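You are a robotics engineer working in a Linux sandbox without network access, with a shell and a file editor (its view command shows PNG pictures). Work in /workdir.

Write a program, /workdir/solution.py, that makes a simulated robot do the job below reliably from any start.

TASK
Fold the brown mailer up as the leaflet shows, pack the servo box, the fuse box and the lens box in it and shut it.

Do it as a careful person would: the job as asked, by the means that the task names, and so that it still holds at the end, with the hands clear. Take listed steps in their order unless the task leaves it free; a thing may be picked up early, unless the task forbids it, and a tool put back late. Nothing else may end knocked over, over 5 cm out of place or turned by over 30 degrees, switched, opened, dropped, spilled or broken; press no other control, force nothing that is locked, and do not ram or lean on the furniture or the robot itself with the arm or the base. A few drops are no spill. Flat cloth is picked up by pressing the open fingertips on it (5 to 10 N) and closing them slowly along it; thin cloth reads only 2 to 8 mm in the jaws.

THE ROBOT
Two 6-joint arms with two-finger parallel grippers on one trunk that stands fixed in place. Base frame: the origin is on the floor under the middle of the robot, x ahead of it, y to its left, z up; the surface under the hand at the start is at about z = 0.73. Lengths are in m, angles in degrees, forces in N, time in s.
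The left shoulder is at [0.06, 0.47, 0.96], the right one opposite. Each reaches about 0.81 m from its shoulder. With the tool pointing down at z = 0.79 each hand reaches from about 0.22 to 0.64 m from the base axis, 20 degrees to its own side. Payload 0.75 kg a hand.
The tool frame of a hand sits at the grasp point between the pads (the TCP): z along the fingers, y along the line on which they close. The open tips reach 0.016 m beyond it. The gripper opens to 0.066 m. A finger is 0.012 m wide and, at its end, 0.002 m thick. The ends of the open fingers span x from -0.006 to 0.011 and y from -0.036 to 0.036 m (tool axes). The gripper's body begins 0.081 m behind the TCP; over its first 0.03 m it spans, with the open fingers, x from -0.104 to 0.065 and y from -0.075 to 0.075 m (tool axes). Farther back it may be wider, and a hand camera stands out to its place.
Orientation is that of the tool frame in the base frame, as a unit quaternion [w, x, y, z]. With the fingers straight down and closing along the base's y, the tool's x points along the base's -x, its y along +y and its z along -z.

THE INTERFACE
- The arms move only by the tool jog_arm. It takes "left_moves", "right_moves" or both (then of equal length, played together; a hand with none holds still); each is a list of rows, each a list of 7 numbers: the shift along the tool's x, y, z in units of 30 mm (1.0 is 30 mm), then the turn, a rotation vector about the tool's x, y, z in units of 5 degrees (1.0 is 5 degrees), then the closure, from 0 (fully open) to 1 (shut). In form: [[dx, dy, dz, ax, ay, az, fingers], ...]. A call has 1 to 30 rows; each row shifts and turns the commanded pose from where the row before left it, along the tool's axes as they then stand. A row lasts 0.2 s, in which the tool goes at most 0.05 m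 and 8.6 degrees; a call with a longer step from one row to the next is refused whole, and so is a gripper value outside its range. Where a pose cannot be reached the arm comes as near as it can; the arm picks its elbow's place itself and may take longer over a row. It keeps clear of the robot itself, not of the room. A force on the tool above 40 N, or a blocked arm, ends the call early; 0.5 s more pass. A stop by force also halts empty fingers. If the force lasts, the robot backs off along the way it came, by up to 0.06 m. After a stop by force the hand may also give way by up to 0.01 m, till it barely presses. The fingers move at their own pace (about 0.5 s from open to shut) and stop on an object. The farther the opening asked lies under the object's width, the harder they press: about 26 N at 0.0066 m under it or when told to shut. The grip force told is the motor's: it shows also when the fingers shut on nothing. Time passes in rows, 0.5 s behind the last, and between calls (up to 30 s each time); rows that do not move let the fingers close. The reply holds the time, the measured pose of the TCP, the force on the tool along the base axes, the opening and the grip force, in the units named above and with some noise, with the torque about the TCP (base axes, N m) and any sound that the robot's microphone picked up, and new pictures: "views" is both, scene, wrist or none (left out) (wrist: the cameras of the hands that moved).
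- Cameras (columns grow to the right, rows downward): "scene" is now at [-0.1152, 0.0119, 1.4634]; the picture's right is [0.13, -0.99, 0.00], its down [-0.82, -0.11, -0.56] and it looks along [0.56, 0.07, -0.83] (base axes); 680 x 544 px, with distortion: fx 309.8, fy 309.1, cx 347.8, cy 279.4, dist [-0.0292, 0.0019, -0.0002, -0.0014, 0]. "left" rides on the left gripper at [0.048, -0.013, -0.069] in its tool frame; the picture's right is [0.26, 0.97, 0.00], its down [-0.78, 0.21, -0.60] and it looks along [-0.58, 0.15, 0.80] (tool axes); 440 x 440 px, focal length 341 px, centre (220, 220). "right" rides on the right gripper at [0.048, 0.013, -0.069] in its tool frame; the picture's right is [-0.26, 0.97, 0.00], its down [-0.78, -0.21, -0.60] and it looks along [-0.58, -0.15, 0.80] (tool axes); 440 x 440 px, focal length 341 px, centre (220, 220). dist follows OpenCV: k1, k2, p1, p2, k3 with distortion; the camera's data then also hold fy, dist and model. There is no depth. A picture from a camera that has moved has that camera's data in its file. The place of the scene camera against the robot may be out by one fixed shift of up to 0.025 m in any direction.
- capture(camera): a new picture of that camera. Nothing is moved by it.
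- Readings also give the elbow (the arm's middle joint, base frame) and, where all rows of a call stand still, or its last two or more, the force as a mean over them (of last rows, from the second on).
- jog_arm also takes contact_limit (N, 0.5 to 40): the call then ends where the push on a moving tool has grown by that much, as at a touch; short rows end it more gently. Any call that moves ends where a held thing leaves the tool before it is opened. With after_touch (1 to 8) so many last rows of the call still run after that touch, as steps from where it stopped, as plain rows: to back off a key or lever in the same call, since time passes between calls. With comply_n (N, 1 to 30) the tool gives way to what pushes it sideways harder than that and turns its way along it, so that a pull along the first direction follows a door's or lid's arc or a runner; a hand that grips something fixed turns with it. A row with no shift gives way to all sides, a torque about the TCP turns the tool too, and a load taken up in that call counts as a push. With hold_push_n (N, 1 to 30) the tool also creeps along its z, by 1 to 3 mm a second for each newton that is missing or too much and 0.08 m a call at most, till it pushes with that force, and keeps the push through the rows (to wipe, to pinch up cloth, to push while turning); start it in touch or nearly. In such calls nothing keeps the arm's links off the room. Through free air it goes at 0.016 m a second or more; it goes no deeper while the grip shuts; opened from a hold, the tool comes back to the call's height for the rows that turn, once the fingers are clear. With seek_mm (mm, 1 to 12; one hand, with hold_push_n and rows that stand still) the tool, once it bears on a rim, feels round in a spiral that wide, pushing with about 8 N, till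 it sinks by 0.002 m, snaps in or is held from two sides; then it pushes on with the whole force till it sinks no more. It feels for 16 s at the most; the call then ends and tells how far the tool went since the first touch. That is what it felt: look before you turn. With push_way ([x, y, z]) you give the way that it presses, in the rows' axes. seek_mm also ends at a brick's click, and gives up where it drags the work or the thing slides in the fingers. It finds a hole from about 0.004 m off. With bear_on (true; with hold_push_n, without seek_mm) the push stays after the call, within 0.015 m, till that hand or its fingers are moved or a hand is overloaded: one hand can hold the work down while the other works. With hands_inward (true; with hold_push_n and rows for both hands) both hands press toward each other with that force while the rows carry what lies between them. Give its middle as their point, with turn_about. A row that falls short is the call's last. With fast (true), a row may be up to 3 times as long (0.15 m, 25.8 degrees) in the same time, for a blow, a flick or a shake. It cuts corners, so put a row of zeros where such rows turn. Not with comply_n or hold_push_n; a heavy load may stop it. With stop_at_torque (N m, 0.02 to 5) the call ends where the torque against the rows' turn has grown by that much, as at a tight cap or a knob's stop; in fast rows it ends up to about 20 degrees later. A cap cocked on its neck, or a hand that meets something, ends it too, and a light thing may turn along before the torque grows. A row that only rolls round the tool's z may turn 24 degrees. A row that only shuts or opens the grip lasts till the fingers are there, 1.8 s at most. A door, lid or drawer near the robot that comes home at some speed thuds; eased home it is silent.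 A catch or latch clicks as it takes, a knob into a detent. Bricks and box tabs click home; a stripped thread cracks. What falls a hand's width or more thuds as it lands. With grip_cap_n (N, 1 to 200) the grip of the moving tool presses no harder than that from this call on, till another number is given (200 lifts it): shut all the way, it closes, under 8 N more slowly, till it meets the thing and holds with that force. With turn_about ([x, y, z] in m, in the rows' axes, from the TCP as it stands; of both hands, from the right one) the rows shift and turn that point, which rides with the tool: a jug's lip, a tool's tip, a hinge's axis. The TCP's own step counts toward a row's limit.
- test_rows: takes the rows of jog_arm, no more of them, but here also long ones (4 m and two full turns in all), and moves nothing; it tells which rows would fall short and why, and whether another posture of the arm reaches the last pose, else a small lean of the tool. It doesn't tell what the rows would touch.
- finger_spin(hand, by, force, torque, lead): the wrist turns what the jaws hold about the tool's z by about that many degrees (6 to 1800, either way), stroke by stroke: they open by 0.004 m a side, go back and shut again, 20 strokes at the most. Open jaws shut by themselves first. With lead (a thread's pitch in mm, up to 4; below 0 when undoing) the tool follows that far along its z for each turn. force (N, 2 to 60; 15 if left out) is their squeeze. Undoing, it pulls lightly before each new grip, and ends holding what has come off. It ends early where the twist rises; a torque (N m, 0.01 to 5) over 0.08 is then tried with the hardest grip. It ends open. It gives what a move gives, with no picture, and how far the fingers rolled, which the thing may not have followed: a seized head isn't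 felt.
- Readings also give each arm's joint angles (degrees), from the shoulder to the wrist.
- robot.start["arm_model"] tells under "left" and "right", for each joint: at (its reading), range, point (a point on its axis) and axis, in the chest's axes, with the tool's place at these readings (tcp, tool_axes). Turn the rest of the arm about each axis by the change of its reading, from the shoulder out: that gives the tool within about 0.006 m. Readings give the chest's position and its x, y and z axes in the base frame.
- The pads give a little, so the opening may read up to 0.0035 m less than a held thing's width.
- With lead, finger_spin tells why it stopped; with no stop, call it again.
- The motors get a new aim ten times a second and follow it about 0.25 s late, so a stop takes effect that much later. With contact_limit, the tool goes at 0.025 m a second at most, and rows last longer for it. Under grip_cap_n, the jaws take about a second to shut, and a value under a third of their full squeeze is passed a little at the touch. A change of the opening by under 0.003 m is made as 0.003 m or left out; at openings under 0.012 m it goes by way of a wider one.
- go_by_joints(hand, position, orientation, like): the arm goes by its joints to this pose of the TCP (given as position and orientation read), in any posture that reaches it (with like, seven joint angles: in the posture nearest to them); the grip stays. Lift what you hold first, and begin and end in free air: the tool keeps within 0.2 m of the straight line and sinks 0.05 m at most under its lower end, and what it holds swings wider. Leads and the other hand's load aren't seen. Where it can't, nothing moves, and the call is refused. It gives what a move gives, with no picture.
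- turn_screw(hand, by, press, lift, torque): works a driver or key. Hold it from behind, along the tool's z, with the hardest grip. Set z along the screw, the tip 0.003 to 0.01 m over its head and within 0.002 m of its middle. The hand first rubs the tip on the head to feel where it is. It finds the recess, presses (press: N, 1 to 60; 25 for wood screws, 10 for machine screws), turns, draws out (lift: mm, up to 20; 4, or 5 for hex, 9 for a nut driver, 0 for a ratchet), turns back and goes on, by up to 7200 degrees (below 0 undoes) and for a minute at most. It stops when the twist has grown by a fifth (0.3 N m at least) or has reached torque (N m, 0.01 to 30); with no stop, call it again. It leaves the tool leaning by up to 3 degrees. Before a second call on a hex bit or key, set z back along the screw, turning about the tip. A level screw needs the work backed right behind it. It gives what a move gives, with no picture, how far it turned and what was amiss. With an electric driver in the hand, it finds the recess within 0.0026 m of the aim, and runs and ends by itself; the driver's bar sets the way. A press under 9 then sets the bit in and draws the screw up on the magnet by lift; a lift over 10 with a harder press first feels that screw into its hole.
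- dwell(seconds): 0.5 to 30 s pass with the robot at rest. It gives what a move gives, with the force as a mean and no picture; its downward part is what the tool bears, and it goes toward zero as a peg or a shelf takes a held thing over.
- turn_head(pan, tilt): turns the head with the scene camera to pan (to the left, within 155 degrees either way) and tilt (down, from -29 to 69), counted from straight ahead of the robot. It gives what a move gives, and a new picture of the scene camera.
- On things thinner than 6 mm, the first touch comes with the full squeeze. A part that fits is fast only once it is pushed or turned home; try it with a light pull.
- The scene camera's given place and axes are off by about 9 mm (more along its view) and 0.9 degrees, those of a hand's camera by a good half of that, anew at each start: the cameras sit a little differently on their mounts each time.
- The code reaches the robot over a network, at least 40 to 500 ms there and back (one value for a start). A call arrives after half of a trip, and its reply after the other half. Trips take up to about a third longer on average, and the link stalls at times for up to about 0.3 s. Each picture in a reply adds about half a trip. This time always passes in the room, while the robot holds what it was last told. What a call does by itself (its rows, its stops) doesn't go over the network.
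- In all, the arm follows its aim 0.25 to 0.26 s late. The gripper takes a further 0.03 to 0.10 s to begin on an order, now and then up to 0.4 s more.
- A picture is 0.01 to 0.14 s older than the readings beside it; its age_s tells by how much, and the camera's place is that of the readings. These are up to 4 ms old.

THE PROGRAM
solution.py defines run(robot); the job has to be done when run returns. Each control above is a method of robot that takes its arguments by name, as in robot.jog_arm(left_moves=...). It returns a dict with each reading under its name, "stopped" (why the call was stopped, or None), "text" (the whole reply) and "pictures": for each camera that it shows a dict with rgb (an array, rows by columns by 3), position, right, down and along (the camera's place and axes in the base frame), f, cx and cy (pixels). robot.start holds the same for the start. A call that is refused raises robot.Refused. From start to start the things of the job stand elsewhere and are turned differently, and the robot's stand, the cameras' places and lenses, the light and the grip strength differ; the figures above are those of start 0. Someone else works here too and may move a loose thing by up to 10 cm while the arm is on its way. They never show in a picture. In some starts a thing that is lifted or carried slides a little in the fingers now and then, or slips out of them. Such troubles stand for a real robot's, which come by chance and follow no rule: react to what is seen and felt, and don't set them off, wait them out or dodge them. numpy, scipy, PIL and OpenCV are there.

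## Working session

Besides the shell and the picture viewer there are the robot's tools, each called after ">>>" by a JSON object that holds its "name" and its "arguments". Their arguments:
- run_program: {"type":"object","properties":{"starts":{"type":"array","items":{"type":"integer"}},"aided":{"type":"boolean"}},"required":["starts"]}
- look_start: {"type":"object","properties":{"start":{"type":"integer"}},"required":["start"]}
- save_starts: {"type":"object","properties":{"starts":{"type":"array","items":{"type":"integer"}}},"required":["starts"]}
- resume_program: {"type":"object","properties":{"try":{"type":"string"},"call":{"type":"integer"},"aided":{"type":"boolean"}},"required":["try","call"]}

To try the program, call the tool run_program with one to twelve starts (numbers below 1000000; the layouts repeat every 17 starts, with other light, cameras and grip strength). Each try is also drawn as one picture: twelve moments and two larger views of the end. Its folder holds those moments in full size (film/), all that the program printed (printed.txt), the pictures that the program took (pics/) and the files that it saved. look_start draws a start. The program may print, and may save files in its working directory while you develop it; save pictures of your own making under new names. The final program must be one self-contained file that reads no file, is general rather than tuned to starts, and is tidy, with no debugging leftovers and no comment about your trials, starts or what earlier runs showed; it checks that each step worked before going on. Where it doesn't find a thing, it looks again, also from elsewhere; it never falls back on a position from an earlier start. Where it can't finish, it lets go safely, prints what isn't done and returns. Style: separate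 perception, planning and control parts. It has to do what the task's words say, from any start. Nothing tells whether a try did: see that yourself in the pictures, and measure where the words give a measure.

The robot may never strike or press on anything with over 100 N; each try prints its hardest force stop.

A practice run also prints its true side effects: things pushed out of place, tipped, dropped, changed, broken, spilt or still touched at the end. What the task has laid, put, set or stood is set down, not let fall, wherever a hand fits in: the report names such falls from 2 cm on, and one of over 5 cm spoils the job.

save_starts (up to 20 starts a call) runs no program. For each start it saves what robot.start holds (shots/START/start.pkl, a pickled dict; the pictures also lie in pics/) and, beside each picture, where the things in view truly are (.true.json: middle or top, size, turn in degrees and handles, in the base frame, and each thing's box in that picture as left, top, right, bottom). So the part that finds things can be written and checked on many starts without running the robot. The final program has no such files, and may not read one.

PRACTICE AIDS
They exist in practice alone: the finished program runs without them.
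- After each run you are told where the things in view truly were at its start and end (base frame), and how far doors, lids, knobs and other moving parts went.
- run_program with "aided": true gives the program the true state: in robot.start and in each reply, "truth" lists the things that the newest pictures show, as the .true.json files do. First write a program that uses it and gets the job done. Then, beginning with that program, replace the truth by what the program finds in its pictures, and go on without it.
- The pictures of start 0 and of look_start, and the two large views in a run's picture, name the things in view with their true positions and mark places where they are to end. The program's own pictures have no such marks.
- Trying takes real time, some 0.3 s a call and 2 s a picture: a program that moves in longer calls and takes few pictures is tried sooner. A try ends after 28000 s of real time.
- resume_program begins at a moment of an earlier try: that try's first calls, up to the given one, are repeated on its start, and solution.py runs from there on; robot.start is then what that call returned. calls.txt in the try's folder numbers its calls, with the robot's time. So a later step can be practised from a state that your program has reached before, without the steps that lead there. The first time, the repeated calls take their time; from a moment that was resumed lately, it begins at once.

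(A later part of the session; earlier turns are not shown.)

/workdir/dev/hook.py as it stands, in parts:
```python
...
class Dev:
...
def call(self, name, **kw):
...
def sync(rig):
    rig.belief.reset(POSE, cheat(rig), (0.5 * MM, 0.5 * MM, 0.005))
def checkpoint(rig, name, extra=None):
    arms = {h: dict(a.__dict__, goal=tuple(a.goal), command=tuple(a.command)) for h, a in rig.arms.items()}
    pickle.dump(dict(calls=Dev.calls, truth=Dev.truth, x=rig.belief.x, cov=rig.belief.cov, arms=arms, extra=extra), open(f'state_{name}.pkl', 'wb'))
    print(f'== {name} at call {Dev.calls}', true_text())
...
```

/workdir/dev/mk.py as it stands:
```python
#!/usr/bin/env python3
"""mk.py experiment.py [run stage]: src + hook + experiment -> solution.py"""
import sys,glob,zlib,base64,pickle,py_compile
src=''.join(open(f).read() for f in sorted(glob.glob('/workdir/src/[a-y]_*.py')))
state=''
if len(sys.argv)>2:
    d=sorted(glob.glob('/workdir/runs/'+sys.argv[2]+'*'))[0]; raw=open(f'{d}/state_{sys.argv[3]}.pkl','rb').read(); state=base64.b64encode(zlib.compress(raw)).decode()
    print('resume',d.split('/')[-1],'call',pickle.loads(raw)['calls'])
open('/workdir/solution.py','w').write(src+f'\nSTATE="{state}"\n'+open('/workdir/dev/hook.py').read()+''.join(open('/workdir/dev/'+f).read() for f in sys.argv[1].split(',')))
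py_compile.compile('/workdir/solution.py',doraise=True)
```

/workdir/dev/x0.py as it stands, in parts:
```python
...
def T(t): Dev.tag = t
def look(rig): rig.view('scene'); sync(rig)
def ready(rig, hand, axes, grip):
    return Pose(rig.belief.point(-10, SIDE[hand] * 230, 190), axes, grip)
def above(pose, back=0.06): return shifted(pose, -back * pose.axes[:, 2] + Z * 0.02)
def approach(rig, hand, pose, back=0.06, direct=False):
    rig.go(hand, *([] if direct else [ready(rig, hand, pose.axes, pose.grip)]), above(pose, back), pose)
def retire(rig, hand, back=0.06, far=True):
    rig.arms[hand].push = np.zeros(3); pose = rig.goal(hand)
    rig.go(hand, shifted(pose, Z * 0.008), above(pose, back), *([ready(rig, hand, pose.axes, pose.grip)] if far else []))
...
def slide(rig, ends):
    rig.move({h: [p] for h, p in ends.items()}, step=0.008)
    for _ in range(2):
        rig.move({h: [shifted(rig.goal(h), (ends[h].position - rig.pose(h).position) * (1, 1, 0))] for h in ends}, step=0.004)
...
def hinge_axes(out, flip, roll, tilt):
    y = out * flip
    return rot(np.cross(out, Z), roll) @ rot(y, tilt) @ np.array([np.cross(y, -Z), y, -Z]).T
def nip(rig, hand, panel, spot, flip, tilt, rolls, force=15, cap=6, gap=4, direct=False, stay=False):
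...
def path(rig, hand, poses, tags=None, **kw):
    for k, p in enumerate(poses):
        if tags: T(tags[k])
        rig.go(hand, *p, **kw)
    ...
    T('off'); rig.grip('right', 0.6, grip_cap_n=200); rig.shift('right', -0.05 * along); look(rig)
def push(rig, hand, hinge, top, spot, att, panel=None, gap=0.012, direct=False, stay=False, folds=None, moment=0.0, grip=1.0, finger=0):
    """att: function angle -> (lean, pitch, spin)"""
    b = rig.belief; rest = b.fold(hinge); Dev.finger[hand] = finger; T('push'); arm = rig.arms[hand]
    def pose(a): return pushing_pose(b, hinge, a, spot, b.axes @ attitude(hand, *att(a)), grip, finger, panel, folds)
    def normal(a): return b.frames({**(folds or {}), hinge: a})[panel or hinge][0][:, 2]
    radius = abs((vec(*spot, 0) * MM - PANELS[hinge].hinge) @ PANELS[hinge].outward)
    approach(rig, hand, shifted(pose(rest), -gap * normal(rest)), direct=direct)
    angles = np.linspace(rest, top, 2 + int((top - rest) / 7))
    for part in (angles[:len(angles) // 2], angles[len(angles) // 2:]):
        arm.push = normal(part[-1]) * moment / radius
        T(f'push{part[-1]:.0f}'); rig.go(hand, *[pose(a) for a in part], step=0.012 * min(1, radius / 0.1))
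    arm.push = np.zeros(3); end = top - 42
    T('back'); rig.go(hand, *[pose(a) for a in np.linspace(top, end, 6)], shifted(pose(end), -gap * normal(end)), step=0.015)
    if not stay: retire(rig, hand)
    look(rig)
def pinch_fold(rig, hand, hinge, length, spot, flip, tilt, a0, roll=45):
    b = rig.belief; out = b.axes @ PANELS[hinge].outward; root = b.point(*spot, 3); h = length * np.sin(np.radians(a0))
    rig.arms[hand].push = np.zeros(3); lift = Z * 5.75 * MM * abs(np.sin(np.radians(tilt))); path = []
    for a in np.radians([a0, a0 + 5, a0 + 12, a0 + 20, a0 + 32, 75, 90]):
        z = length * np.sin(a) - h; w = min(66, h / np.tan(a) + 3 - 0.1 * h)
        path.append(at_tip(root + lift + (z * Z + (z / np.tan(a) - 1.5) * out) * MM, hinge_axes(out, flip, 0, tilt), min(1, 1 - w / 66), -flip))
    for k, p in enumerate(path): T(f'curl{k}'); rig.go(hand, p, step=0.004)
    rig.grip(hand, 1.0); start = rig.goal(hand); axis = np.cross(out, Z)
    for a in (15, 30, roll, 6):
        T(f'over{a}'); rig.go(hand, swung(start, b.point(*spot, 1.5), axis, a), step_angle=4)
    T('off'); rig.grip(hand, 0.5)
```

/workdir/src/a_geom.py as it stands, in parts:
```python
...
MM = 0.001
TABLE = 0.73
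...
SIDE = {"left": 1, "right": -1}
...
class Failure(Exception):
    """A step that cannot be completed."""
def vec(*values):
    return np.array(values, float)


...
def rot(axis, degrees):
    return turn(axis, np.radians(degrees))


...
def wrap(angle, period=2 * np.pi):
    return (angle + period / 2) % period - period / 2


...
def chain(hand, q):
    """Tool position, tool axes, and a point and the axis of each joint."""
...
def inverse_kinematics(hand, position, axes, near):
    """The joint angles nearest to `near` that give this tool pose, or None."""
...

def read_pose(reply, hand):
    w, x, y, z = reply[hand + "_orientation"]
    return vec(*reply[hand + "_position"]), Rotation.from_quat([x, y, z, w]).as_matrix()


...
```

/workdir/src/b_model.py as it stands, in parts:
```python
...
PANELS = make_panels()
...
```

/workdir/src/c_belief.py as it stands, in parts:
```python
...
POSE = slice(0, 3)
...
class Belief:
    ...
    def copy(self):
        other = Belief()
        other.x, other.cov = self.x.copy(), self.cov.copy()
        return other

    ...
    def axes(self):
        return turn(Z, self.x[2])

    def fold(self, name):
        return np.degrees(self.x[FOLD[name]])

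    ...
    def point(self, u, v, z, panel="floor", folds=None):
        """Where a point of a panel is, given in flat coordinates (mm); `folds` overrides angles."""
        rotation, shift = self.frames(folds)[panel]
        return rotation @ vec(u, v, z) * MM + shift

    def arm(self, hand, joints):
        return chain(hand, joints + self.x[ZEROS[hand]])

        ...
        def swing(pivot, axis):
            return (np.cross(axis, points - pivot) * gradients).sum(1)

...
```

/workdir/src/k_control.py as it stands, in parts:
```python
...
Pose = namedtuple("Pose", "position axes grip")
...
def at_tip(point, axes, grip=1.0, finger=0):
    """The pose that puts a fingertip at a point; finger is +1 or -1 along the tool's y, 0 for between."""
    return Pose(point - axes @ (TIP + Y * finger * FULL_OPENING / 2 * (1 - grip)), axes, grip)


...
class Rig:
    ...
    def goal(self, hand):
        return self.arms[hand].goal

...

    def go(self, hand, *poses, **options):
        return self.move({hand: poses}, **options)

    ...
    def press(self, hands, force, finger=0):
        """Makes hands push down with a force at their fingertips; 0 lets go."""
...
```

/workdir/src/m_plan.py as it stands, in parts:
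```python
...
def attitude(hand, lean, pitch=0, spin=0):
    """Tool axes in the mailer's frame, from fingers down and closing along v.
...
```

>>> {"name": "resume_program", "arguments": {"try": "025_start4", "call": 89, "aided": true}}

```text
start 4: the program ran to its end; ended at 209 s after 19 calls; force stops 0; side effects: mailer left roll is still touched; mailer left inner is still touched; picture: runs/028_start4/film.png
truly, at the start (base frame, m): brown mailer middle [0.306, 0.06, 0.731], turned -89.0 degrees; servo box middle [0.438, -0.231, 0.739], turned -18.0 degrees; brown mailer inside top [0.31, 0.06, 0.733], turned -89.0 degrees; fuse box middle [0.296, 0.344, 0.739], turned -11.0 degrees; lens box middle [0.403, 0.298, 0.739], turned 87.0 degrees; brown mailer right outer wall middle [0.307, -0.063, 0.731], turned to -0.0 degrees (shut 90.0, open 0.0); brown mailer right wall top middle [0.307, -0.096, 0.731], turned to 0.0 degrees (shut 90.0, open 0.0); brown mailer right back ear middle [0.392, -0.054, 0.731], turned to 0.0 degrees (shut 90.0, open 0.0); brown mailer right inner wall middle [0.308, -0.129, 0.731], turned to 0.0 degrees (shut 90.0, open 0.0); brown mailer left back ear middle [0.39, 0.175, 0.731], turned to 0.0 degrees (shut 90.0, open 0.0); brown mailer right front ear middle [0.222, -0.056, 0.731], turned to -0.0 degrees (shut 90.0, open 0.0); brown mailer left inner wall middle [0.304, 0.248, 0.731], turned to 0.0 degrees (shut 90.0, open 0.0); brown mailer left wall top middle [0.305, 0.215, 0.731], turned to 0.0 degrees (shut 90.0, open 0.0); brown mailer right lid wing middle [0.478, -0.043, 0.731], turned to 0.0 degrees (shut 90.0, open 0.0); brown mailer back wall middle [0.392, 0.06, 0.731], turned to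 -0.0 degrees (shut 90.0, open 0.0); brown mailer left outer wall middle [0.305, 0.183, 0.731], turned to -0.0 degrees (shut 90.0, open 0.0)
truly, at the end (base frame, m): brown mailer middle [0.275, 0.003, 0.732], turned -91.0 degrees; servo box middle [0.438, -0.231, 0.739], turned -18.0 degrees; brown mailer inside top [0.279, 0.003, 0.733], turned -91.0 degrees; fuse box middle [0.296, 0.344, 0.739], turned -11.0 degrees; lens box middle [0.403, 0.298, 0.739], turned 87.0 degrees; brown mailer left wall top middle [0.278, 0.159, 0.731], turned to -0.5 degrees (shut 90.0, open 0.0); brown mailer left inner wall middle [0.279, 0.189, 0.742], turned to 22.5 degrees (shut 90.0, open 0.0); brown mailer left outer wall middle [0.278, 0.126, 0.732], turned to -0.2 degrees (shut 90.0, open 0.0); brown mailer left back ear middle [0.347, 0.116, 0.757], turned to 0.3 degrees (shut 90.0, open 0.0); brown mailer left lid wing middle [0.385, 0.104, 0.834], turned to 0.1 degrees (shut 90.0, open 0.0); brown mailer back wall middle [0.344, 0.001, 0.758], turned to 63.0 degrees (shut 90.0, open 0.0); brown mailer right inner wall middle [0.27, -0.183, 0.742], turned to 20.6 degrees (shut 90.0, open 0.0); brown mailer right lid wing middle [0.378, -0.103, 0.835], turned to 5.2 degrees (shut 90.0, open 0.0); brown mailer right wall top middle [0.271, -0.153, 0.732], turned to -0.2 degrees (shut 90.0, open 0.0); brown mailer lid middle [0.382, 0.0, 0.834], turned to 1.1 degrees (shut 90.0, open 0.0); brown mailer right back ear middle [0.341, -0.114, 0.757], turned to 0.2 degrees (shut 90.0, open 0.0)
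truly, parts that move: brown mailer right outer wall turns from 90 (shut) to 0 (open) degrees: -0 at the start, -0.4 to -0 on the way, 0 at the end; brown mailer right wall top turns from 90 (shut) to 0 (open) degrees: 0 at the start, -0.2 to 0 on the way, -0.2 at the end; brown mailer right back ear turns from 90 (shut) to 0 (open) degrees: 0 at the start, 0 to 0.2 on the way, 0.2 at the end; brown mailer right inner wall turns from 90 (shut) to 0 (open) degrees: 0 at the start, 0 to 20.9 on the way, 20.6 at the end; brown mailer left back ear turns from 90 (shut) to 0 (open) degrees: 0 at the start, 0 to 0.8 on the way, 0.3 at the end; brown mailer right front ear turns from 90 (shut) to 0 (open) degrees: -0 at the start, -0 to 0.1 on the way, 0.1 at the end; brown mailer left inner wall turns from 90 (shut) to 0 (open) degrees: 0 at the start, 0 to 29.5 on the way, 22.5 at the end; brown mailer left wall top turns from 90 (shut) to 0 (open) degrees: 0 at the start, -0.8 to 0.8 on the way, -0.5 at the end
```

```bash
cd /workdir; dev/L 89
```

```text
/workdir/runs/028_start4
#90 wide l:-1,152,15 e-1,-1,1 F-2,4,4 w65.6/0 M283,4,2 li=30 ri=21
#91 wide l:-1,152,6 e-1,-1,0 F-3,2,4 w65.6/0 M283,4,2 li=30 ri=21
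#92 wide l:-1,152,5 e-1,-1,-1 F1,-3,8 w65.4/0 M283,4,2 li=30 ri=21
#93 wide l:-1,152,5 e-1,-1,-1 F1,-2,23 w65.6/0 M283,5,2 li=30 ri=21
#94 under r:183,-144,4 e-0,1,-0 F-5,-2,4 w66.0/0 M283,5,2 li=30 rw=24
#95 under r:186,-107,16 e2,-2,-2 F-1,-1,-5 w66.0/0 M283,5,734,2,t1 li=30 rw=28
#96 pinch r:183,-103,18 e-1,1,-1 F-0,0,3 w6.0/0 M283,5,735,2,t2 lo=1 li=30 rw=27
#97 pinch r:182,-101,17 e-2,4,0 F0,2,3 w2.2/13 M282,4,733,1,t1 li=30 rw=36
#98 back102 r:37,-110,126 e2,-1,-2 F5,4,-3 w2.6/13 M272,2,733,-3 l=13 li=22 rw=-12
#99 back60 r:109,-109,114 e-3,0,-3 F-6,-4,2 w2.4/12 M275,3,736,-1,t2 b=52 l=6 lo=2 li=22 rw=16
#100 off r:119,-113,108 e-3,0,-3 F1,0,0 w26.4/0 M275,3,735,-1,t2 b=51 l=2 lo=2 li=22 rw=11
#101 off r:123,-152,140 e0,1,-1 F6,2,-4 w26.4/0 M275,3,-1 b=36 li=22 rw=5
#102 off M275,3,-1 b=36 li=22 rw=5 ri=21 scene
== B1 at call 102 M275,3,-1 b=36 li=22 rw=5 ri=21
#103 push r:246,-53,46 e-1,2,0 F-6,-5,3 w0.0/23 M275,3,-1 b=36 li=22 rw=5
   near r:rw=5
#104 push82 r:102,-53,174 e-4,2,-1 F8,5,-2 w0.0/23 M275,3,741,-1,t4 b=76 l=5 lo=2 li=22 rw=5
#105 push135 r:-68,-56,128 e-2,-1,-3 F1,-1,0 w0.0/23 M275,3,-1 b=132 l=7 li=22 rw=5
#106 back r:77,-56,180 e1,-1,-1 F-5,-5,-0 w0.0/24 M275,3,-1 b=86 l=3 li=22 rw=5
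#107 back r:-11,-217,179 e1,1,1 F4,4,-1 w0.0/23 M275,3,-1 b=63 l=1 li=22 rw=5 ri=21
#108 back M275,3,-1 b=63 l=1 li=22 rw=5 ri=21 scene
== B2 at call 108 M275,3,-1 b=63 l=1 li=22 rw=5 ri=21
```

```bash
cd /workdir; grep -l -E "=1[0-9][0-9]" runs/*/log.txt runs/*/printed.txt 2>/dev/null; grep -h -E " [a-z]+=1[0-9][0-9]" runs/0[01]*/log.txt runs/02[0-7]*/log.txt runs/*/printed.txt 2>/dev/null | cut -c1-200 | head -20
```

```text
runs/014_start4/log.txt
runs/028_start4/log.txt
#39 push -0.097 r:317.7,-55.6,779.5 e4,-1,-1 F-1,-2,-4 w0 M314,57,731,-87,t0 riw=8 row=11 rwt=132
#41 push -0.097 r:316.9,-55.1,778.8 e3,-1,-1 F-2,-6,3 w0 M314,57,731,-87,t0 riw=7 row=10 rwt=134
dwell M314,57,731,-87,t0 riw=7 row=10 rwt=134
#43 push -0.097 r:316.8,-56.0,778.8 e3,-2,-1 F-4,-5,4 w0 M314,57,731,-87,t0 riw=6 row=10 rwt=135
#44 back r:315.3,-96.6,773.6 e1,1,-2 F3,4,-4 w0 M314,57,731,-87,t0 riw=3 row=4 rwt=100
#45 push -0.075 r:316.2,-32.8,775.2 e3,-1,-2 F-3,-5,4 w0 M314,57,731,-87,t0 riw=6 row=6 rwt=138
#47 push -0.06 r:315.7,-17.8,763.2 e2,-1,-2 F-2,-5,4 w0 M314,56,731,-87,t0 riw=6 row=4 rwt=146
```

```bash
cd /workdir; python3 - <<'E'
s=open('/workdir/dev/x0.py').read()
s=s.replace("moment=0.0, grip=1.0, finger=0):","moment=0.0, grip=1.0, finger=0, wait=0):")
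s=s.replace("    arm.push = np.zeros(3); end = top - 42\n","    if wait: rig.call('dwell', seconds=wait); look(rig) if 0 else None\n    arm.push = np.zeros(3); end = min(top - 42, rest + 5)\n")
open('/workdir/dev/x0.py','w').write(s)
E
cat > dev/x3.py <<'E'
def main(rig, extra):
    for top, wait in ((135, 0), (135, 20), (143, 0)):
        push(rig, 'right', 'back', top, (235, -55), lambda a: (45, 0, 0), 'tuck', moment=0.2, wait=wait)
        rig.call('dwell', seconds=10); look(rig)
E
python3 dev/mk.py x0.py,x3.py 028 B2
```

```text
resume 028_start4 call 108
```

>>> {"name": "resume_program", "arguments": {"try": "028_start4", "call": 108, "aided": true}}

```text
start 4: the program ran to its end; ended at 312 s after 25 calls; force stops 0; side effects: mailer left roll is still touched; mailer left inner is still touched; picture: runs/029_start4/film.png
truly, at the start (base frame, m): brown mailer middle [0.306, 0.06, 0.731], turned -89.0 degrees; servo box middle [0.438, -0.231, 0.739], turned -18.0 degrees; brown mailer inside top [0.31, 0.06, 0.733], turned -89.0 degrees; fuse box middle [0.296, 0.344, 0.739], turned -11.0 degrees; lens box middle [0.403, 0.298, 0.739], turned 87.0 degrees; brown mailer right outer wall middle [0.307, -0.063, 0.731], turned to -0.0 degrees (shut 90.0, open 0.0); brown mailer right wall top middle [0.307, -0.096, 0.731], turned to 0.0 degrees (shut 90.0, open 0.0); brown mailer right back ear middle [0.392, -0.054, 0.731], turned to 0.0 degrees (shut 90.0, open 0.0); brown mailer right inner wall middle [0.308, -0.129, 0.731], turned to 0.0 degrees (shut 90.0, open 0.0); brown mailer left back ear middle [0.39, 0.175, 0.731], turned to 0.0 degrees (shut 90.0, open 0.0); brown mailer right front ear middle [0.222, -0.056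, 0.731], turned to -0.0 degrees (shut 90.0, open 0.0); brown mailer left inner wall middle [0.304, 0.248, 0.731], turned to 0.0 degrees (shut 90.0, open 0.0); brown mailer left wall top middle [0.305, 0.215, 0.731], turned to 0.0 degrees (shut 90.0, open 0.0); brown mailer right lid wing middle [0.478, -0.043, 0.731], turned to 0.0 degrees (shut 90.0, open 0.0); brown mailer back wall middle [0.392, 0.06, 0.731], turned to -0.0 degrees (shut 90.0, open 0.0); brown mailer left outer wall middle [0.305, 0.183, 0.731], turned to -0.0 degrees (shut 90.0, open 0.0)
truly, at the end (base frame, m): brown mailer middle [0.274, 0.004, 0.732], turned -91.0 degrees; servo box middle [0.438, -0.231, 0.739], turned -18.0 degrees; brown mailer inside top [0.278, 0.004, 0.733], turned -91.0 degrees; fuse box middle [0.296, 0.344, 0.739], turned -11.0 degrees; lens box middle [0.403, 0.298, 0.739], turned 87.0 degrees; brown mailer left wall top middle [0.278, 0.16, 0.731], turned to -0.6 degrees (shut 90.0, open 0.0); brown mailer left inner wall middle [0.279, 0.19, 0.742], turned to 22.5 degrees (shut 90.0, open 0.0); brown mailer left outer wall middle [0.278, 0.127, 0.732], turned to -0.1 degrees (shut 90.0, open 0.0); brown mailer left back ear middle [0.34, 0.117, 0.759], turned to -1.3 degrees (shut 90.0, open 0.0); brown mailer left lid wing middle [0.356, 0.105, 0.844], turned to 0.1 degrees (shut 90.0, open 0.0); brown mailer right lid wing middle [0.349, -0.102, 0.844], turned to 5.1 degrees (shut 90.0, open 0.0); brown mailer back wall middle [0.337, 0.002, 0.761], turned to 78.0 degrees (shut 90.0, open 0.0); brown mailer right inner wall middle [0.27, -0.182, 0.742], turned to 20.5 degrees (shut 90.0, open 0.0); brown mailer right wall top middle [0.271, -0.152, 0.732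], turned to -0.2 degrees (shut 90.0, open 0.0); brown mailer lid middle [0.353, 0.002, 0.843], turned to 1.3 degrees (shut 90.0, open 0.0); brown mailer right back ear middle [0.334, -0.113, 0.759], turned to -1.3 degrees (shut 90.0, open 0.0)
truly, parts that move: brown mailer right outer wall turns from 90 (shut) to 0 (open) degrees: -0 at the start, -0.4 to -0 on the way, 0 at the end; brown mailer right wall top turns from 90 (shut) to 0 (open) degrees: 0 at the start, -0.2 to 0 on the way, -0.2 at the end; brown mailer right back ear turns from 90 (shut) to 0 (open) degrees: 0 at the start, -1.3 to 0.2 on the way, -1.3 at the end; brown mailer right inner wall turns from 90 (shut) to 0 (open) degrees: 0 at the start, 0 to 20.9 on the way, 20.5 at the end; brown mailer left back ear turns from 90 (shut) to 0 (open) degrees: 0 at the start, -1.3 to 0.8 on the way, -1.3 at the end; brown mailer right front ear turns from 90 (shut) to 0 (open) degrees: -0 at the start, -0 to 0.1 on the way, 0 at the end; brown mailer left inner wall turns from 90 (shut) to 0 (open) degrees: 0 at the start, 0 to 29.5 on the way, 22.5 at the end; brown mailer left wall top turns from 90 (shut) to 0 (open) degrees: 0 at the start, -0.8 to 0.8 on the way, -0.6 at the end
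```

```bash
cd /workdir; dev/L 108 999 150
```

```text
/workdir/runs/029_start4
#109 push r:187,-54,136 e0,1,-1 F-5,-4,1 w0.0/24 M275,3,-1 b=63 l=1 li=22 rw=5
#110 push96 r:50,-54,180 e-2,1,-1 F6,4,-2 w0.0/23 M275,3,-1 b=94 l=3 li=22 rw=5
#111 push135 r:-67,-55,129 e-0,0,-2 F2,0,2 w0.0/23 M275,3,-1 b=133 l=6 li=22 rw=5
#112 back r:171,-55,148 e1,0,-1 F-6,-4,1 w0.0/23 M274,3,-1 b=68 l=1 li=22 rw=5
#113 back r:-10,-217,179 e2,1,1 F4,4,-1 w0.0/23 M274,3,-1 b=68 l=1 li=22 rw=5 ri=21
#114 back M274,3,-1 b=68 l=1 li=22 rw=5 ri=21 scene
#115 back M275,3,-1 b=68 l=1 li=22 rw=5 ri=21
#116 back M275,3,-1 b=68 l=1 li=22 rw=5 ri=21 scene
#117 push r:170,-54,148 e-0,1,-1 F-6,-4,1 w0.0/23 M275,3,-1 b=68 l=1 li=22 rw=5
#118 push95 r:54,-53,179 e-2,2,-2 F6,4,-1 w0.0/23 M274,3,-1 b=93 l=2 li=22 rw=5
#119 push135 r:-67,-54,129 e0,1,-2 F3,0,3 w0.0/23 M274,3,-1 b=133 l=5 li=22 rw=5
#120 push135 M274,3,-1 b=134 l=5 li=22 rw=5
#121 back r:153,-54,158 e1,1,-2 F-6,-5,1 w0.0/23 M274,3,-1 b=77 l=1 li=22 rw=5
#122 back r:-9,-216,178 e3,2,-0 F4,4,-2 w0.0/23 M274,4,-1 b=77 l=1 li=22 rw=5 ri=20
#123 back M274,4,-1 b=77 l=1 li=22 rw=5 ri=20 scene
#124 back M274,4,-1 b=77 l=1 li=22 rw=5 ri=20
#125 back M274,4,-1 b=77 l=1 li=22 rw=5 ri=20 scene
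#126 push r:135,-53,167 e1,2,-1 F-4,-4,1 w0.0/23 M274,4,-1 b=77 l=1 li=22 rw=5
#127 push104 r:21,-52,176 e-3,4,-1 F6,6,-2 w0.0/23 M274,4,-1 b=103 l=2 li=22 rw=5
#128 push143 r:-82,-53,110 e2,2,-2 F2,0,4 w0.0/23 M274,4,-1 b=136 l=12 lbe=-1 li=22 rbe=-1 rw=5
#129 back r:116,-54,173 e2,1,-2 F-6,-4,0 w0.0/23 M274,4,-1 b=78 l=1 lbe=-1 li=22 rbe=-1 rw=5
#130 back r:-11,-215,178 e1,3,0 F3,3,0 w0.0/23 M274,4,-1 b=78 l=1 lbe=-1 li=22 rbe=-1 rw=5 ri=20
#131 back M274,4,-1 b=78 l=1 lbe=-1 li=22 rbe=-1 rw=5 ri=20 scene
#132 back M274,4,-1 b=78 l=1 lbe=-1 li=22 rbe=-1 rw=5 ri=20
#133 back M274,4,-1 b=78 l=1 lbe=-1 li=22 rbe=-1 rw=5 ri=20 scene
```

```bash
cd /workdir; sed -i "s/    if wait: rig.call('dwell', seconds=wait); look(rig) if 0 else None/    for k in range(int(np.ceil(wait \/ 30))): rig.call('dwell', seconds=wait \/ np.ceil(wait \/ 30))/" dev/x0.py
cat > dev/x3.py <<'E'
def main(rig, extra):
    for top, wait in ((137, 30), (137, 30), (137, 60), (137, 120)):
        push(rig, 'right', 'back', top, (235, -55), lambda a: (45, 0, 0), 'tuck', moment=0.2, wait=wait, stay=True, direct=top != 137 or Dev.calls > 108)
    checkpoint(rig, 'B3')
    for k in range(3): rig.call('dwell', seconds=30)
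    look(rig)
E
sed -i 's/    arm.push = np.zeros(3); end = min(top - 42, rest + 5)/    arm.push = np.zeros(3); end = min(top - 42, rest + 2)/' dev/x0.py
python3 dev/mk.py x0.py,x3.py 028 B2
```

```text
resume 028_start4 call 108
```

>>> {"name": "resume_program", "arguments": {"try": "028_start4", "call": 108, "aided": true}}

```text
start 4: the program ran to its end; ended at 595 s after 32 calls; force stops 0; side effects: mailer left roll is still touched; mailer left inner is still touched; picture: runs/030_start4/film.png
truly, at the start (base frame, m): brown mailer middle [0.306, 0.06, 0.731], turned -89.0 degrees; servo box middle [0.438, -0.231, 0.739], turned -18.0 degrees; brown mailer inside top [0.31, 0.06, 0.733], turned -89.0 degrees; fuse box middle [0.296, 0.344, 0.739], turned -11.0 degrees; lens box middle [0.403, 0.298, 0.739], turned 87.0 degrees; brown mailer right outer wall middle [0.307, -0.063, 0.731], turned to -0.0 degrees (shut 90.0, open 0.0); brown mailer right wall top middle [0.307, -0.096, 0.731], turned to 0.0 degrees (shut 90.0, open 0.0); brown mailer right back ear middle [0.392, -0.054, 0.731], turned to 0.0 degrees (shut 90.0, open 0.0); brown mailer right inner wall middle [0.308, -0.129, 0.731], turned to 0.0 degrees (shut 90.0, open 0.0); brown mailer left back ear middle [0.39, 0.175, 0.731], turned to 0.0 degrees (shut 90.0, open 0.0); brown mailer right front ear middle [0.222, -0.056, 0.731], turned to -0.0 degrees (shut 90.0, open 0.0); brown mailer left inner wall middle [0.304, 0.248, 0.731], turned to 0.0 degrees (shut 90.0, open 0.0); brown mailer left wall top middle [0.305, 0.215, 0.731], turned to 0.0 degrees (shut 90.0, open 0.0); brown mailer right lid wing middle [0.478, -0.043, 0.731], turned to 0.0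 degrees (shut 90.0, open 0.0); brown mailer back wall middle [0.392, 0.06, 0.731], turned to -0.0 degrees (shut 90.0, open 0.0); brown mailer left outer wall middle [0.305, 0.183, 0.731], turned to -0.0 degrees (shut 90.0, open 0.0)
truly, at the end (base frame, m): brown mailer middle [0.274, 0.005, 0.732], turned -92.0 degrees; servo box middle [0.438, -0.231, 0.739], turned -18.0 degrees; brown mailer inside top [0.278, 0.005, 0.733], turned -92.0 degrees; fuse box middle [0.296, 0.344, 0.739], turned -11.0 degrees; lens box middle [0.403, 0.298, 0.739], turned 87.0 degrees; brown mailer left wall top middle [0.279, 0.16, 0.731], turned to -0.7 degrees (shut 90.0, open 0.0); brown mailer left inner wall middle [0.279, 0.191, 0.742], turned to 22.7 degrees (shut 90.0, open 0.0); brown mailer left outer wall middle [0.278, 0.128, 0.732], turned to -0.1 degrees (shut 90.0, open 0.0); brown mailer tuck flap middle [0.367, 0.002, 0.923], turned to 0.6 degrees (shut 90.0, open 0.0); brown mailer left back ear middle [0.34, 0.118, 0.759], turned to -1.3 degrees (shut 90.0, open 0.0); brown mailer right lid wing middle [0.348, -0.101, 0.845], turned to 4.8 degrees (shut 90.0, open 0.0); brown mailer left front ear middle [0.193, 0.122, 0.732], turned to 0.9 degrees (shut 90.0, open 0.0); brown mailer lid middle [0.352, 0.003, 0.844], turned to 1.2 degrees (shut 90.0, open 0.0); brown mailer left lid wing middle [0.355, 0.106, 0.844], turned to 0.1 degrees (shut 90.0, open 0.0); brown mailer right back ear middle [0.334, -0.112, 0.759], turned to -1.3 degrees (shut 90.0, open 0.0); brown mailer back wall middle [0.337, 0.003, 0.761], turned to 78.5 degrees (shut 90.0, open 0.0)
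truly, parts that move: brown mailer right outer wall turns from 90 (shut) to 0 (open) degrees: -0 at the start, -0 to -0 on the way, 0 at the end; brown mailer right wall top turns from 90 (shut) to 0 (open) degrees: 0 at the start, -0.2 to 0 on the way, -0.2 at the end; brown mailer right back ear turns from 90 (shut) to 0 (open) degrees: 0 at the start, -1.6 to 0.2 on the way, -1.3 at the end; brown mailer right inner wall turns from 90 (shut) to 0 (open) degrees: 0 at the start, 0 to 20.6 on the way, 20.6 at the end; brown mailer left back ear turns from 90 (shut) to 0 (open) degrees: 0 at the start, -1.6 to 0.3 on the way, -1.3 at the end; brown mailer right front ear turns from 90 (shut) to 0 (open) degrees: -0 at the start, -0 to -0 on the way, -0 at the end; brown mailer left inner wall turns from 90 (shut) to 0 (open) degrees: 0 at the start, 0 to 22.7 on the way, 22.7 at the end; brown mailer left wall top turns from 90 (shut) to 0 (open) degrees: 0 at the start, -0.7 to 0 on the way, -0.7 at the end
```

```bash
cd /workdir; dev/L 108 999 150 | grep -E "scene|push13|Trace|Fail"
```

```text
#111 push137 r:-72,-56,125 e-0,-1,-1 F1,0,2 w0.0/23 M275,3,-1 l=6 lfe=1 li=22 rw=5
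#112 push137 M274,3,-1 l=6 lfe=1 lbe=-1 li=22 rbe=-1 rw=5
#114 back M274,3,-1 b=78 l=1 lfe=1 lbe=-1 li=22 rbe=-1 rw=5 scene
#117 push137 r:-72,-56,125 e-1,-1,-1 F2,-0,4 w0.0/23 M274,3,-1 l=6 lfe=1 lbe=-1 li=22 rbe=-1 rw=5
#118 push137 M274,4,-1 l=6 lfe=1 lbe=-1 li=22 rbe=-1 rw=5
#120 back M274,4,-1 b=78 l=1 lfe=1 lbe=-1 li=22 rbe=-1 rw=5 scene
#123 push137 r:-72,-55,126 e-1,0,-0 F1,-0,3 w0.0/23 M274,4,-1 l=5 lfe=1 lbe=-1 li=22 rbe=-1 rw=5
#124 push137 M274,4,-2 l=6 lfe=1 lbe=-1 li=22 rbe=-1 rw=5
#125 push137 M274,4,-2 l=7 lfe=1 lbe=-1 li=23 rbe=-1 rw=5
#127 back M274,4,-2 b=78 l=1 lfe=1 lbe=-1 li=23 rbe=-1 rw=5 scene
#130 push137 r:-72,-55,125 e-0,0,-1 F1,0,3 w0.0/23 M274,4,-2 l=6 lfe=1 lbe=-1 li=23 rbe=-1 rw=5
#131 push137 M274,4,-2 l=6 lfe=1 lbe=-1 li=23 rbe=-1 rw=5
#132 push137 M274,4,-2 l=7 lfe=1 lbe=-2 li=23 rbe=-2 rw=5
#133 push137 M274,4,-2 l=7 lfe=1 lbe=-2 li=23 rbe=-2 rw=5
#134 push137 M274,4,-2 l=7 lfe=1 lbe=-2 li=23 rbe=-2 rw=5
#136 back M274,4,-2 b=78 l=1 lfe=1 lbe=-1 li=23 rbe=-1 rw=5 scene
#140 back M274,5,-2 b=78 l=1 lbe=-1 li=23 rbe=-1 rw=5 scene
```

```bash
cd /workdir; python3 - <<'E'
s=open('/workdir/dev/x0.py').read()
a=s.index('def pinch_fold')
s=s[:a]+'''def drag1(rig, x, y, yaw=0, hand='left'):
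    b = rig.belief; T('drag1'); Dev.finger[hand] = 0; start = b.copy()
    def pose(b, z): return at_tip(b.point(-15, SIDE[hand] * 10, z), b.axes @ attitude(hand, 0, -5, 180), 0.0)
    approach(rig, hand, pose(b, 12)); rig.go(hand, pose(b, 4), step=0.004); rig.press([hand], 8)
    end = b.copy(); end.x[POSE] = x, y, np.radians(yaw); way = end.origin - b.origin
    rig.arms[hand].push = rig.arms[hand].push + 2.3 * way / np.linalg.norm(way)
    slide(rig, {hand: pose(end, 4)}); sync(rig)
    rig.arms[hand].push = -Z * 8; rig.go(hand, pose(end, 4)); retire(rig, hand); look(rig)
def curl(rig, hand, hinge, length, spot, flip, tilt, a0):
    b = rig.belief; out = b.axes @ PANELS[hinge].outward; root = b.point(*spot, 3); h = length * np.sin(np.radians(a0))
    rig.arms[hand].push = np.zeros(3); lift = Z * 5.75 * MM * abs(np.sin(np.radians(tilt))); path = []
    for a in np.radians([a0, a0 + 5, a0 + 12, a0 + 20, a0 + 32, 75, 90]):
        z = length * np.sin(a) - h; w = min(66, h / np.tan(a) + 3 - 0.1 * h)
        path.append(at_tip(root + lift + (z * Z + (z / np.tan(a) - 1.5) * out) * MM, hinge_axes(out, flip, 0, tilt), min(1, 1 - w / 66), -flip))
    for k, p in enumerate(path): T(f'curl{k}'); rig.go(hand, p, step=0.004)
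'''
open('/workdir/dev/x0.py','w').write(s)
E
cat > dev/x3.py <<'E'
def main(rig, extra):
    push(rig, 'right', 'back', 136, (235, -55), lambda a: (45, 0, 0), 'tuck', direct=True, moment=0.22, wait=10); retire(rig, 'left')
    drag1(rig, 0.38, 0.0); checkpoint(rig, 'B')
    nip(rig, 'right', 'front', (-115.7, -45), 1, -25, (40, 40), gap=3.5, stay=True); sync(rig); checkpoint(rig, 'F1')
    curl(rig, 'right', 'front', 59, (-56.5, -45), 1, -25, rig.belief.fold('front')); checkpoint(rig, 'F2')
E
python3 dev/mk.py x0.py,x3.py 028 B1
```

```text
resume 028_start4 call 102
```

>>> {"name": "resume_program", "arguments": {"try": "028_start4", "call": 102, "aided": true}}

```text
start 4: the program ran to its end; ended at 228 s after 9 calls; force stops 0; side effects: none; picture: runs/031_start4/film.png
truly, at the start (base frame, m): brown mailer middle [0.306, 0.06, 0.731], turned -89.0 degrees; servo box middle [0.438, -0.231, 0.739], turned -18.0 degrees; brown mailer inside top [0.31, 0.06, 0.733], turned -89.0 degrees; fuse box middle [0.296, 0.344, 0.739], turned -11.0 degrees; lens box middle [0.403, 0.298, 0.739], turned 87.0 degrees; brown mailer right outer wall middle [0.307, -0.063, 0.731], turned to -0.0 degrees (shut 90.0, open 0.0); brown mailer right wall top middle [0.307, -0.096, 0.731], turned to 0.0 degrees (shut 90.0, open 0.0); brown mailer right back ear middle [0.392, -0.054, 0.731], turned to 0.0 degrees (shut 90.0, open 0.0); brown mailer right inner wall middle [0.308, -0.129, 0.731], turned to 0.0 degrees (shut 90.0, open 0.0); brown mailer left back ear middle [0.39, 0.175, 0.731], turned to 0.0 degrees (shut 90.0, open 0.0); brown mailer right front ear middle [0.222, -0.056, 0.731], turned to -0.0 degrees (shut 90.0, open 0.0);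 brown mailer left inner wall middle [0.304, 0.248, 0.731], turned to 0.0 degrees (shut 90.0, open 0.0); brown mailer left wall top middle [0.305, 0.215, 0.731], turned to 0.0 degrees (shut 90.0, open 0.0); brown mailer right lid wing middle [0.478, -0.043, 0.731], turned to 0.0 degrees (shut 90.0, open 0.0); brown mailer back wall middle [0.392, 0.06, 0.731], turned to -0.0 degrees (shut 90.0, open 0.0); brown mailer left outer wall middle [0.305, 0.183, 0.731], turned to -0.0 degrees (shut 90.0, open 0.0)
truly, at the end (base frame, m): brown mailer middle [0.274, 0.004, 0.732], turned -91.0 degrees; servo box middle [0.438, -0.231, 0.739], turned -18.0 degrees; brown mailer inside top [0.278, 0.004, 0.733], turned -91.0 degrees; fuse box middle [0.296, 0.344, 0.739], turned -11.0 degrees; lens box middle [0.403, 0.298, 0.739], turned 87.0 degrees; brown mailer left lid wing middle [0.36, 0.106, 0.843], turned to 0.1 degrees (shut 90.0, open 0.0); brown mailer right lid wing middle [0.353, -0.101, 0.844], turned to 5.2 degrees (shut 90.0, open 0.0); brown mailer left inner wall middle [0.278, 0.19, 0.742], turned to 22.5 degrees (shut 90.0, open 0.0); brown mailer right inner wall middle [0.27, -0.182, 0.742], turned to 20.6 degrees (shut 90.0, open 0.0); brown mailer left wall top middle [0.278, 0.16, 0.732], turned to -0.4 degrees (shut 90.0, open 0.0); brown mailer right wall top middle [0.271, -0.152, 0.732], turned to -0.2 degrees (shut 90.0, open 0.0); brown mailer left back ear middle [0.34, 0.118, 0.759], turned to 0.2 degrees (shut 90.0, open 0.0); brown mailer right back ear middle [0.335, -0.112, 0.759], turned to 0.0 degrees (shut 90.0, open 0.0); brown mailer left outer wall middle [0.277, 0.127, 0.732], turned to 0.0 degrees (shut 90.0, open 0.0); brown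 mailer right outer wall middle [0.271, -0.119, 0.732], turned to 0.0 degrees (shut 90.0, open 0.0); brown mailer tuck flap middle [0.375, 0.002, 0.921], turned to 0.3 degrees (shut 90.0, open 0.0)
truly, parts that move: brown mailer right outer wall turns from 90 (shut) to 0 (open) degrees: -0 at the start, -0.4 to -0 on the way, 0 at the end; brown mailer right wall top turns from 90 (shut) to 0 (open) degrees: 0 at the start, -0.2 to 0 on the way, -0.2 at the end; brown mailer right back ear turns from 90 (shut) to 0 (open) degrees: 0 at the start, 0 to 0.2 on the way, 0 at the end; brown mailer right inner wall turns from 90 (shut) to 0 (open) degrees: 0 at the start, 0 to 20.9 on the way, 20.6 at the end; brown mailer left back ear turns from 90 (shut) to 0 (open) degrees: 0 at the start, 0 to 0.8 on the way, 0.2 at the end; brown mailer right front ear turns from 90 (shut) to 0 (open) degrees: -0 at the start, -0 to 0.1 on the way, 0.1 at the end; brown mailer left inner wall turns from 90 (shut) to 0 (open) degrees: 0 at the start, 0 to 29.5 on the way, 22.5 at the end; brown mailer left wall top turns from 90 (shut) to 0 (open) degrees: 0 at the start, -0.8 to 0.6 on the way, -0.4 at the end
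FAILED
```

```bash
cd /workdir; dev/L 105 999 150
```

```text
/workdir/runs/031_start4
#105 push136 r:-70,-55,127 e-1,0,-2 F2,0,2 w0.0/23 M275,3,-1 b=133 l=7 li=22 rw=5
#106 push136 M275,3,-1 b=134 l=7 li=22 rw=5
#107 back r:246,-54,51 e1,1,-2 F-8,-5,2 w0.0/23 M275,3,-1 b=76 l=1 li=22 rw=5
#108 back r:-10,-217,177 e2,1,-1 F5,3,-2 w0.0/23 M275,3,-1 b=76 l=1 li=22 rw=5 ri=21
#109 back M275,3,-1 b=76 l=1 li=22 rw=5 ri=21 scene
#110 back l:-9,220,178 e0,0,1 F-0,-1,-4 w65.6/0 M274,4,-1 li=22 rw=5 ri=21
#111 drag1 l:-5,225,174 e14,221,161 F-3,4,-1 w65.6/0 M274,4,-1 li=22 rw=5 ri=21 left hand out of reach, approached as far as the arm can: row 8 (row 8
Traceback (most recent call last):
  File "solution.py", line 778, in run
    try: main(rig, extra)
         ~~~~^^^^^^^^^^^^
  File "solution.py", line 926, in main
    drag1(rig, 0.38, 0.0); checkpoint(rig, 'B')
    ~~~~~^^^^^^^^^^^^^^^^
  File "solution.py", line 912, in drag1
    approach(rig, hand, pose(b, 12)); rig.go(hand, pose(b, 4), step=0.004); rig.press([hand], 8)
    ~~~~~~~~^^^^^^^^^^^^^^^^^^^^^^^^
  File "solution.py", line 823, in approach
    rig.go(hand, *([] if direct else [ready(rig, hand, pose.axes, pose.grip)]), above(pose, back), pose)
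    ~~~~~~^^^^^^^^^^^^^^^^^^^^^^^^^^^^^^^^^^^^^^^^^^^^^^^^^^^^^^^^^^^^^^^^^^^^^^^^^^^^^^^^^^^^^^^^^^^^^^
  File "solution.py", line 628, in go
    return self.move({hand: poses}, **options)
           ~~~~~~~~~^^^^^^^^^^^^^^^^^^^^^^^^^^
  File "solution.py", line 796, in move
    return _move(self, paths, *a, **kw)
  File "solution.py", line 625, in move
    raise Failure(f"a move was cut short: {reply['stopped'] or 'out of reach'}")
<run_path>.Failure: a move was cut short: out of reach
```

```bash
cd /workdir; python3 - <<'E'
s=open('/workdir/src/a_geom.py').read()
s=s.replace('''def read_pose(reply, hand):''','''def upright_joints(hand, position, axes):
    """The joint angles for a tool pose with the wrist bent the usual way and not wound up, or None."""
    q = inverse_kinematics(hand, position, axes, vec(0, 0, 1.5, 0, 1, 0))
    return q if q is None or q[4] > 0 else wrap(q * (1, 1, 1, 1, -1, 1) + (0, 0, 0, np.pi, 0, np.pi))


def read_pose(reply, hand):''')
open('/workdir/src/a_geom.py','w').write(s)
s=open('/workdir/src/k_control.py').read()
s=s.replace('''    def go(self, hand, *poses''','''    def swing(self, hand, pose):
        """The poses on the way to a pose when all joints turn evenly."""
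        start, end = (upright_joints(hand, p.position, p.axes) for p in (self.goal(hand), pose))
        if start is None or end is None:
            raise Failure(f"the {hand} arm cannot reach {np.round(pose.position, 3)}")
        shares = np.linspace(0, 1, 2 + int(np.degrees(np.abs(end - start).max()) / 6))[1:]
        return [Pose(*chain(hand, start + share * (end - start))[:2], pose.grip) for share in shares]

    def go(self, hand, *poses''')
open('/workdir/src/k_control.py','w').write(s)
s=open('/workdir/dev/x0.py').read()
s=s.replace("*([] if direct else [ready(rig, hand, pose.axes, pose.grip)]), above(pose, back), pose)","*([] if direct else rig.swing(hand, ready(rig, hand, pose.axes, pose.grip))), above(pose, back), pose)")
open('/workdir/dev/x0.py','w').write(s)
E
python3 dev/mk.py x0.py,x3.py 028 B1
```

```text
resume 028_start4 call 102
```

>>> {"name": "resume_program", "arguments": {"try": "028_start4", "call": 102, "aided": true}}

```text
start 4: the program ran to its end; ended at 247 s after 13 calls; force stops 0; side effects: mailer is still touched; picture: runs/032_start4/film.png
truly, at the start (base frame, m): brown mailer middle [0.306, 0.06, 0.731], turned -89.0 degrees; servo box middle [0.438, -0.231, 0.739], turned -18.0 degrees; brown mailer inside top [0.31, 0.06, 0.733], turned -89.0 degrees; fuse box middle [0.296, 0.344, 0.739], turned -11.0 degrees; lens box middle [0.403, 0.298, 0.739], turned 87.0 degrees; brown mailer right outer wall middle [0.307, -0.063, 0.731], turned to -0.0 degrees (shut 90.0, open 0.0); brown mailer right wall top middle [0.307, -0.096, 0.731], turned to 0.0 degrees (shut 90.0, open 0.0); brown mailer right back ear middle [0.392, -0.054, 0.731], turned to 0.0 degrees (shut 90.0, open 0.0); brown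 mailer right inner wall middle [0.308, -0.129, 0.731], turned to 0.0 degrees (shut 90.0, open 0.0); brown mailer left back ear middle [0.39, 0.175, 0.731], turned to 0.0 degrees (shut 90.0, open 0.0); brown mailer right front ear middle [0.222, -0.056, 0.731], turned to -0.0 degrees (shut 90.0, open 0.0); brown mailer left inner wall middle [0.304, 0.248, 0.731], turned to 0.0 degrees (shut 90.0, open 0.0); brown mailer left wall top middle [0.305, 0.215, 0.731], turned to 0.0 degrees (shut 90.0, open 0.0); brown mailer right lid wing middle [0.478, -0.043, 0.731], turned to 0.0 degrees (shut 90.0, open 0.0); brown mailer back wall middle [0.392, 0.06, 0.731], turned to -0.0 degrees (shut 90.0, open 0.0); brown mailer left outer wall middle [0.305, 0.183, 0.731], turned to -0.0 degrees (shut 90.0, open 0.0)
truly, at the end (base frame, m): brown mailer middle [0.275, 0.002, 0.731], turned -91.0 degrees; servo box middle [0.438, -0.231, 0.739], turned -18.0 degrees; brown mailer inside top [0.279, 0.002, 0.733], turned -91.0 degrees; fuse box middle [0.296, 0.344, 0.739], turned -11.0 degrees; lens box middle [0.403, 0.298, 0.739], turned 87.0 degrees; brown mailer back wall middle [0.339, 0.001, 0.76], turned to 75.4 degrees (shut 90.0, open 0.0); brown mailer left outer wall middle [0.278, 0.125, 0.732], turned to 0.1 degrees (shut 90.0, open 0.0); brown mailer left front ear middle [0.193, 0.118, 0.732], turned to 1.3 degrees (shut 90.0, open 0.0); brown mailer left back ear middle [0.341, 0.115, 0.759], turned to 0.2 degrees (shut 90.0, open 0.0); brown mailer right outer wall middle [0.273, -0.121, 0.732], turned to 0.0 degrees (shut 90.0, open 0.0); brown mailer lid middle [0.36, 0.0, 0.842], turned to 1.1 degrees (shut 90.0, open 0.0); brown mailer right front ear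 middle [0.188, -0.111, 0.732], turned to 0.0 degrees (shut 90.0, open 0.0); brown mailer left wall top middle [0.278, 0.158, 0.732], turned to -0.4 degrees (shut 90.0, open 0.0); brown mailer right back ear middle [0.337, -0.114, 0.759], turned to 0.0 degrees (shut 90.0, open 0.0); brown mailer left lid wing middle [0.362, 0.104, 0.843], turned to 0.1 degrees (shut 90.0, open 0.0); brown mailer right wall top middle [0.272, -0.154, 0.732], turned to -0.2 degrees (shut 90.0, open 0.0)
truly, parts that move: brown mailer right outer wall turns from 90 (shut) to 0 (open) degrees: -0 at the start, -0 to -0 on the way, 0 at the end; brown mailer right wall top turns from 90 (shut) to 0 (open) degrees: 0 at the start, -0.2 to 0 on the way, -0.2 at the end; brown mailer right back ear turns from 90 (shut) to 0 (open) degrees: 0 at the start, 0 to 0.2 on the way, 0 at the end; brown mailer right inner wall turns from 90 (shut) to 0 (open) degrees: 0 at the start, 0 to 20.6 on the way, 20.6 at the end; brown mailer left back ear turns from 90 (shut) to 0 (open) degrees: 0 at the start, 0 to 0.8 on the way, 0.2 at the end; brown mailer right front ear turns from 90 (shut) to 0 (open) degrees: -0 at the start, -0 to -0 on the way, 0 at the end; brown mailer left inner wall turns from 90 (shut) to 0 (open) degrees: 0 at the start, 0 to 22.6 on the way, 22.6 at the end; brown mailer left wall top turns from 90 (shut) to 0 (open) degrees: 0 at the start, -0.5 to 0.6 on the way, -0.4 at the end
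FAILED
```

```bash
cd /workdir; dev/L 111 999 150
```

```text
/workdir/runs/032_start4
#111 drag1 l:-25,222,166 e-0,218,154 F-2,1,-1 w65.6/0 M274,4,-1 lfe=1 li=22 rw=5 ri=21
#112 drag1 l:-18,230,167 e4,220,155 F-2,4,-1 w65.6/0 M274,4,-1 lfe=1 li=22 rw=5 ri=21
#113 drag1 l:-15,13,10 e0,3,-2 F-2,7,2 w65.6/0 M274,4,-1 b=76 l=1 lfe=1 li=22
   near l:plate=3
#114 drag1 l:-14,12,5 e1,1,1 F-3,9,6 w65.4/0 M275,3,-1 b=76 l=1 lfe=1 li=22
   near l:plate=3
#115 drag1 l:-13,10,5 e2,-0,1 F-1,3,6 w65.4/0 M275,2,-1 b=75 l=1 lfe=1 li=23 left hand out of reach, approached as far as the arm can: row 1 (row 1: t
Traceback (most recent call last):
  File "solution.py", line 792, in run
    try: main(rig, extra)
         ~~~~^^^^^^^^^^^^
  File "solution.py", line 940, in main
    drag1(rig, 0.38, 0.0); checkpoint(rig, 'B')
    ~~~~~^^^^^^^^^^^^^^^^
  File "solution.py", line 926, in drag1
    approach(rig, hand, pose(b, 12)); rig.go(hand, pose(b, 4), step=0.004); rig.press([hand], 8)
                                                                            ~~~~~~~~~^^^^^^^^^^^
  File "solution.py", line 658, in press
    self.move({hand: [self.goal(hand)] for hand in hands})
    ~~~~~~~~~^^^^^^^^^^^^^^^^^^^^^^^^^^^^^^^^^^^^^^^^^^^^^
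  File "solution.py", line 810, in move
    return _move(self, paths, *a, **kw)
  File "solution.py", line 631, in move
    raise Failure(f"a move was cut short: {reply['stopped'] or 'out of reach'}")
<run_path>.Failure: a move was cut short: out of reach
```

```bash
cd /workdir; python3 - <<'E'
s=open('/workdir/dev/x0.py').read()
a=s.index('def drag1'); b=s.index('def curl')
s=s[:a]+'''def tow(rig, hand, x, y, yaw=0):
    b = rig.belief; T('tow'); rig.press([hand], 9); start = rig.pose(hand)
    R = rot(Z, yaw) @ b.axes.T; way = vec(x, y, TABLE) - b.origin; goal = rig.goal(hand)
    end = Pose(vec(x, y, TABLE) + R @ (start.position - b.origin), R @ goal.axes, goal.grip); end.position[2] = goal.position[2]
    rig.arms[hand].push = rig.arms[hand].push + 2.7 * way / np.linalg.norm(way)
    slide(rig, {hand: end})
    rig.arms[hand].push = -Z * 9; rig.go(hand, end); retire(rig, hand); look(rig)
'''+s[b:]
open('/workdir/dev/x0.py','w').write(s)
E
sed -i "s/; retire(rig, 'left')$//; s/drag1(rig, 0.38, 0.0)/tow(rig, 'left', 0.38, 0.0)/" dev/x3.py
python3 dev/mk.py x0.py,x3.py 028 B1
```

```text
resume 028_start4 call 102
```

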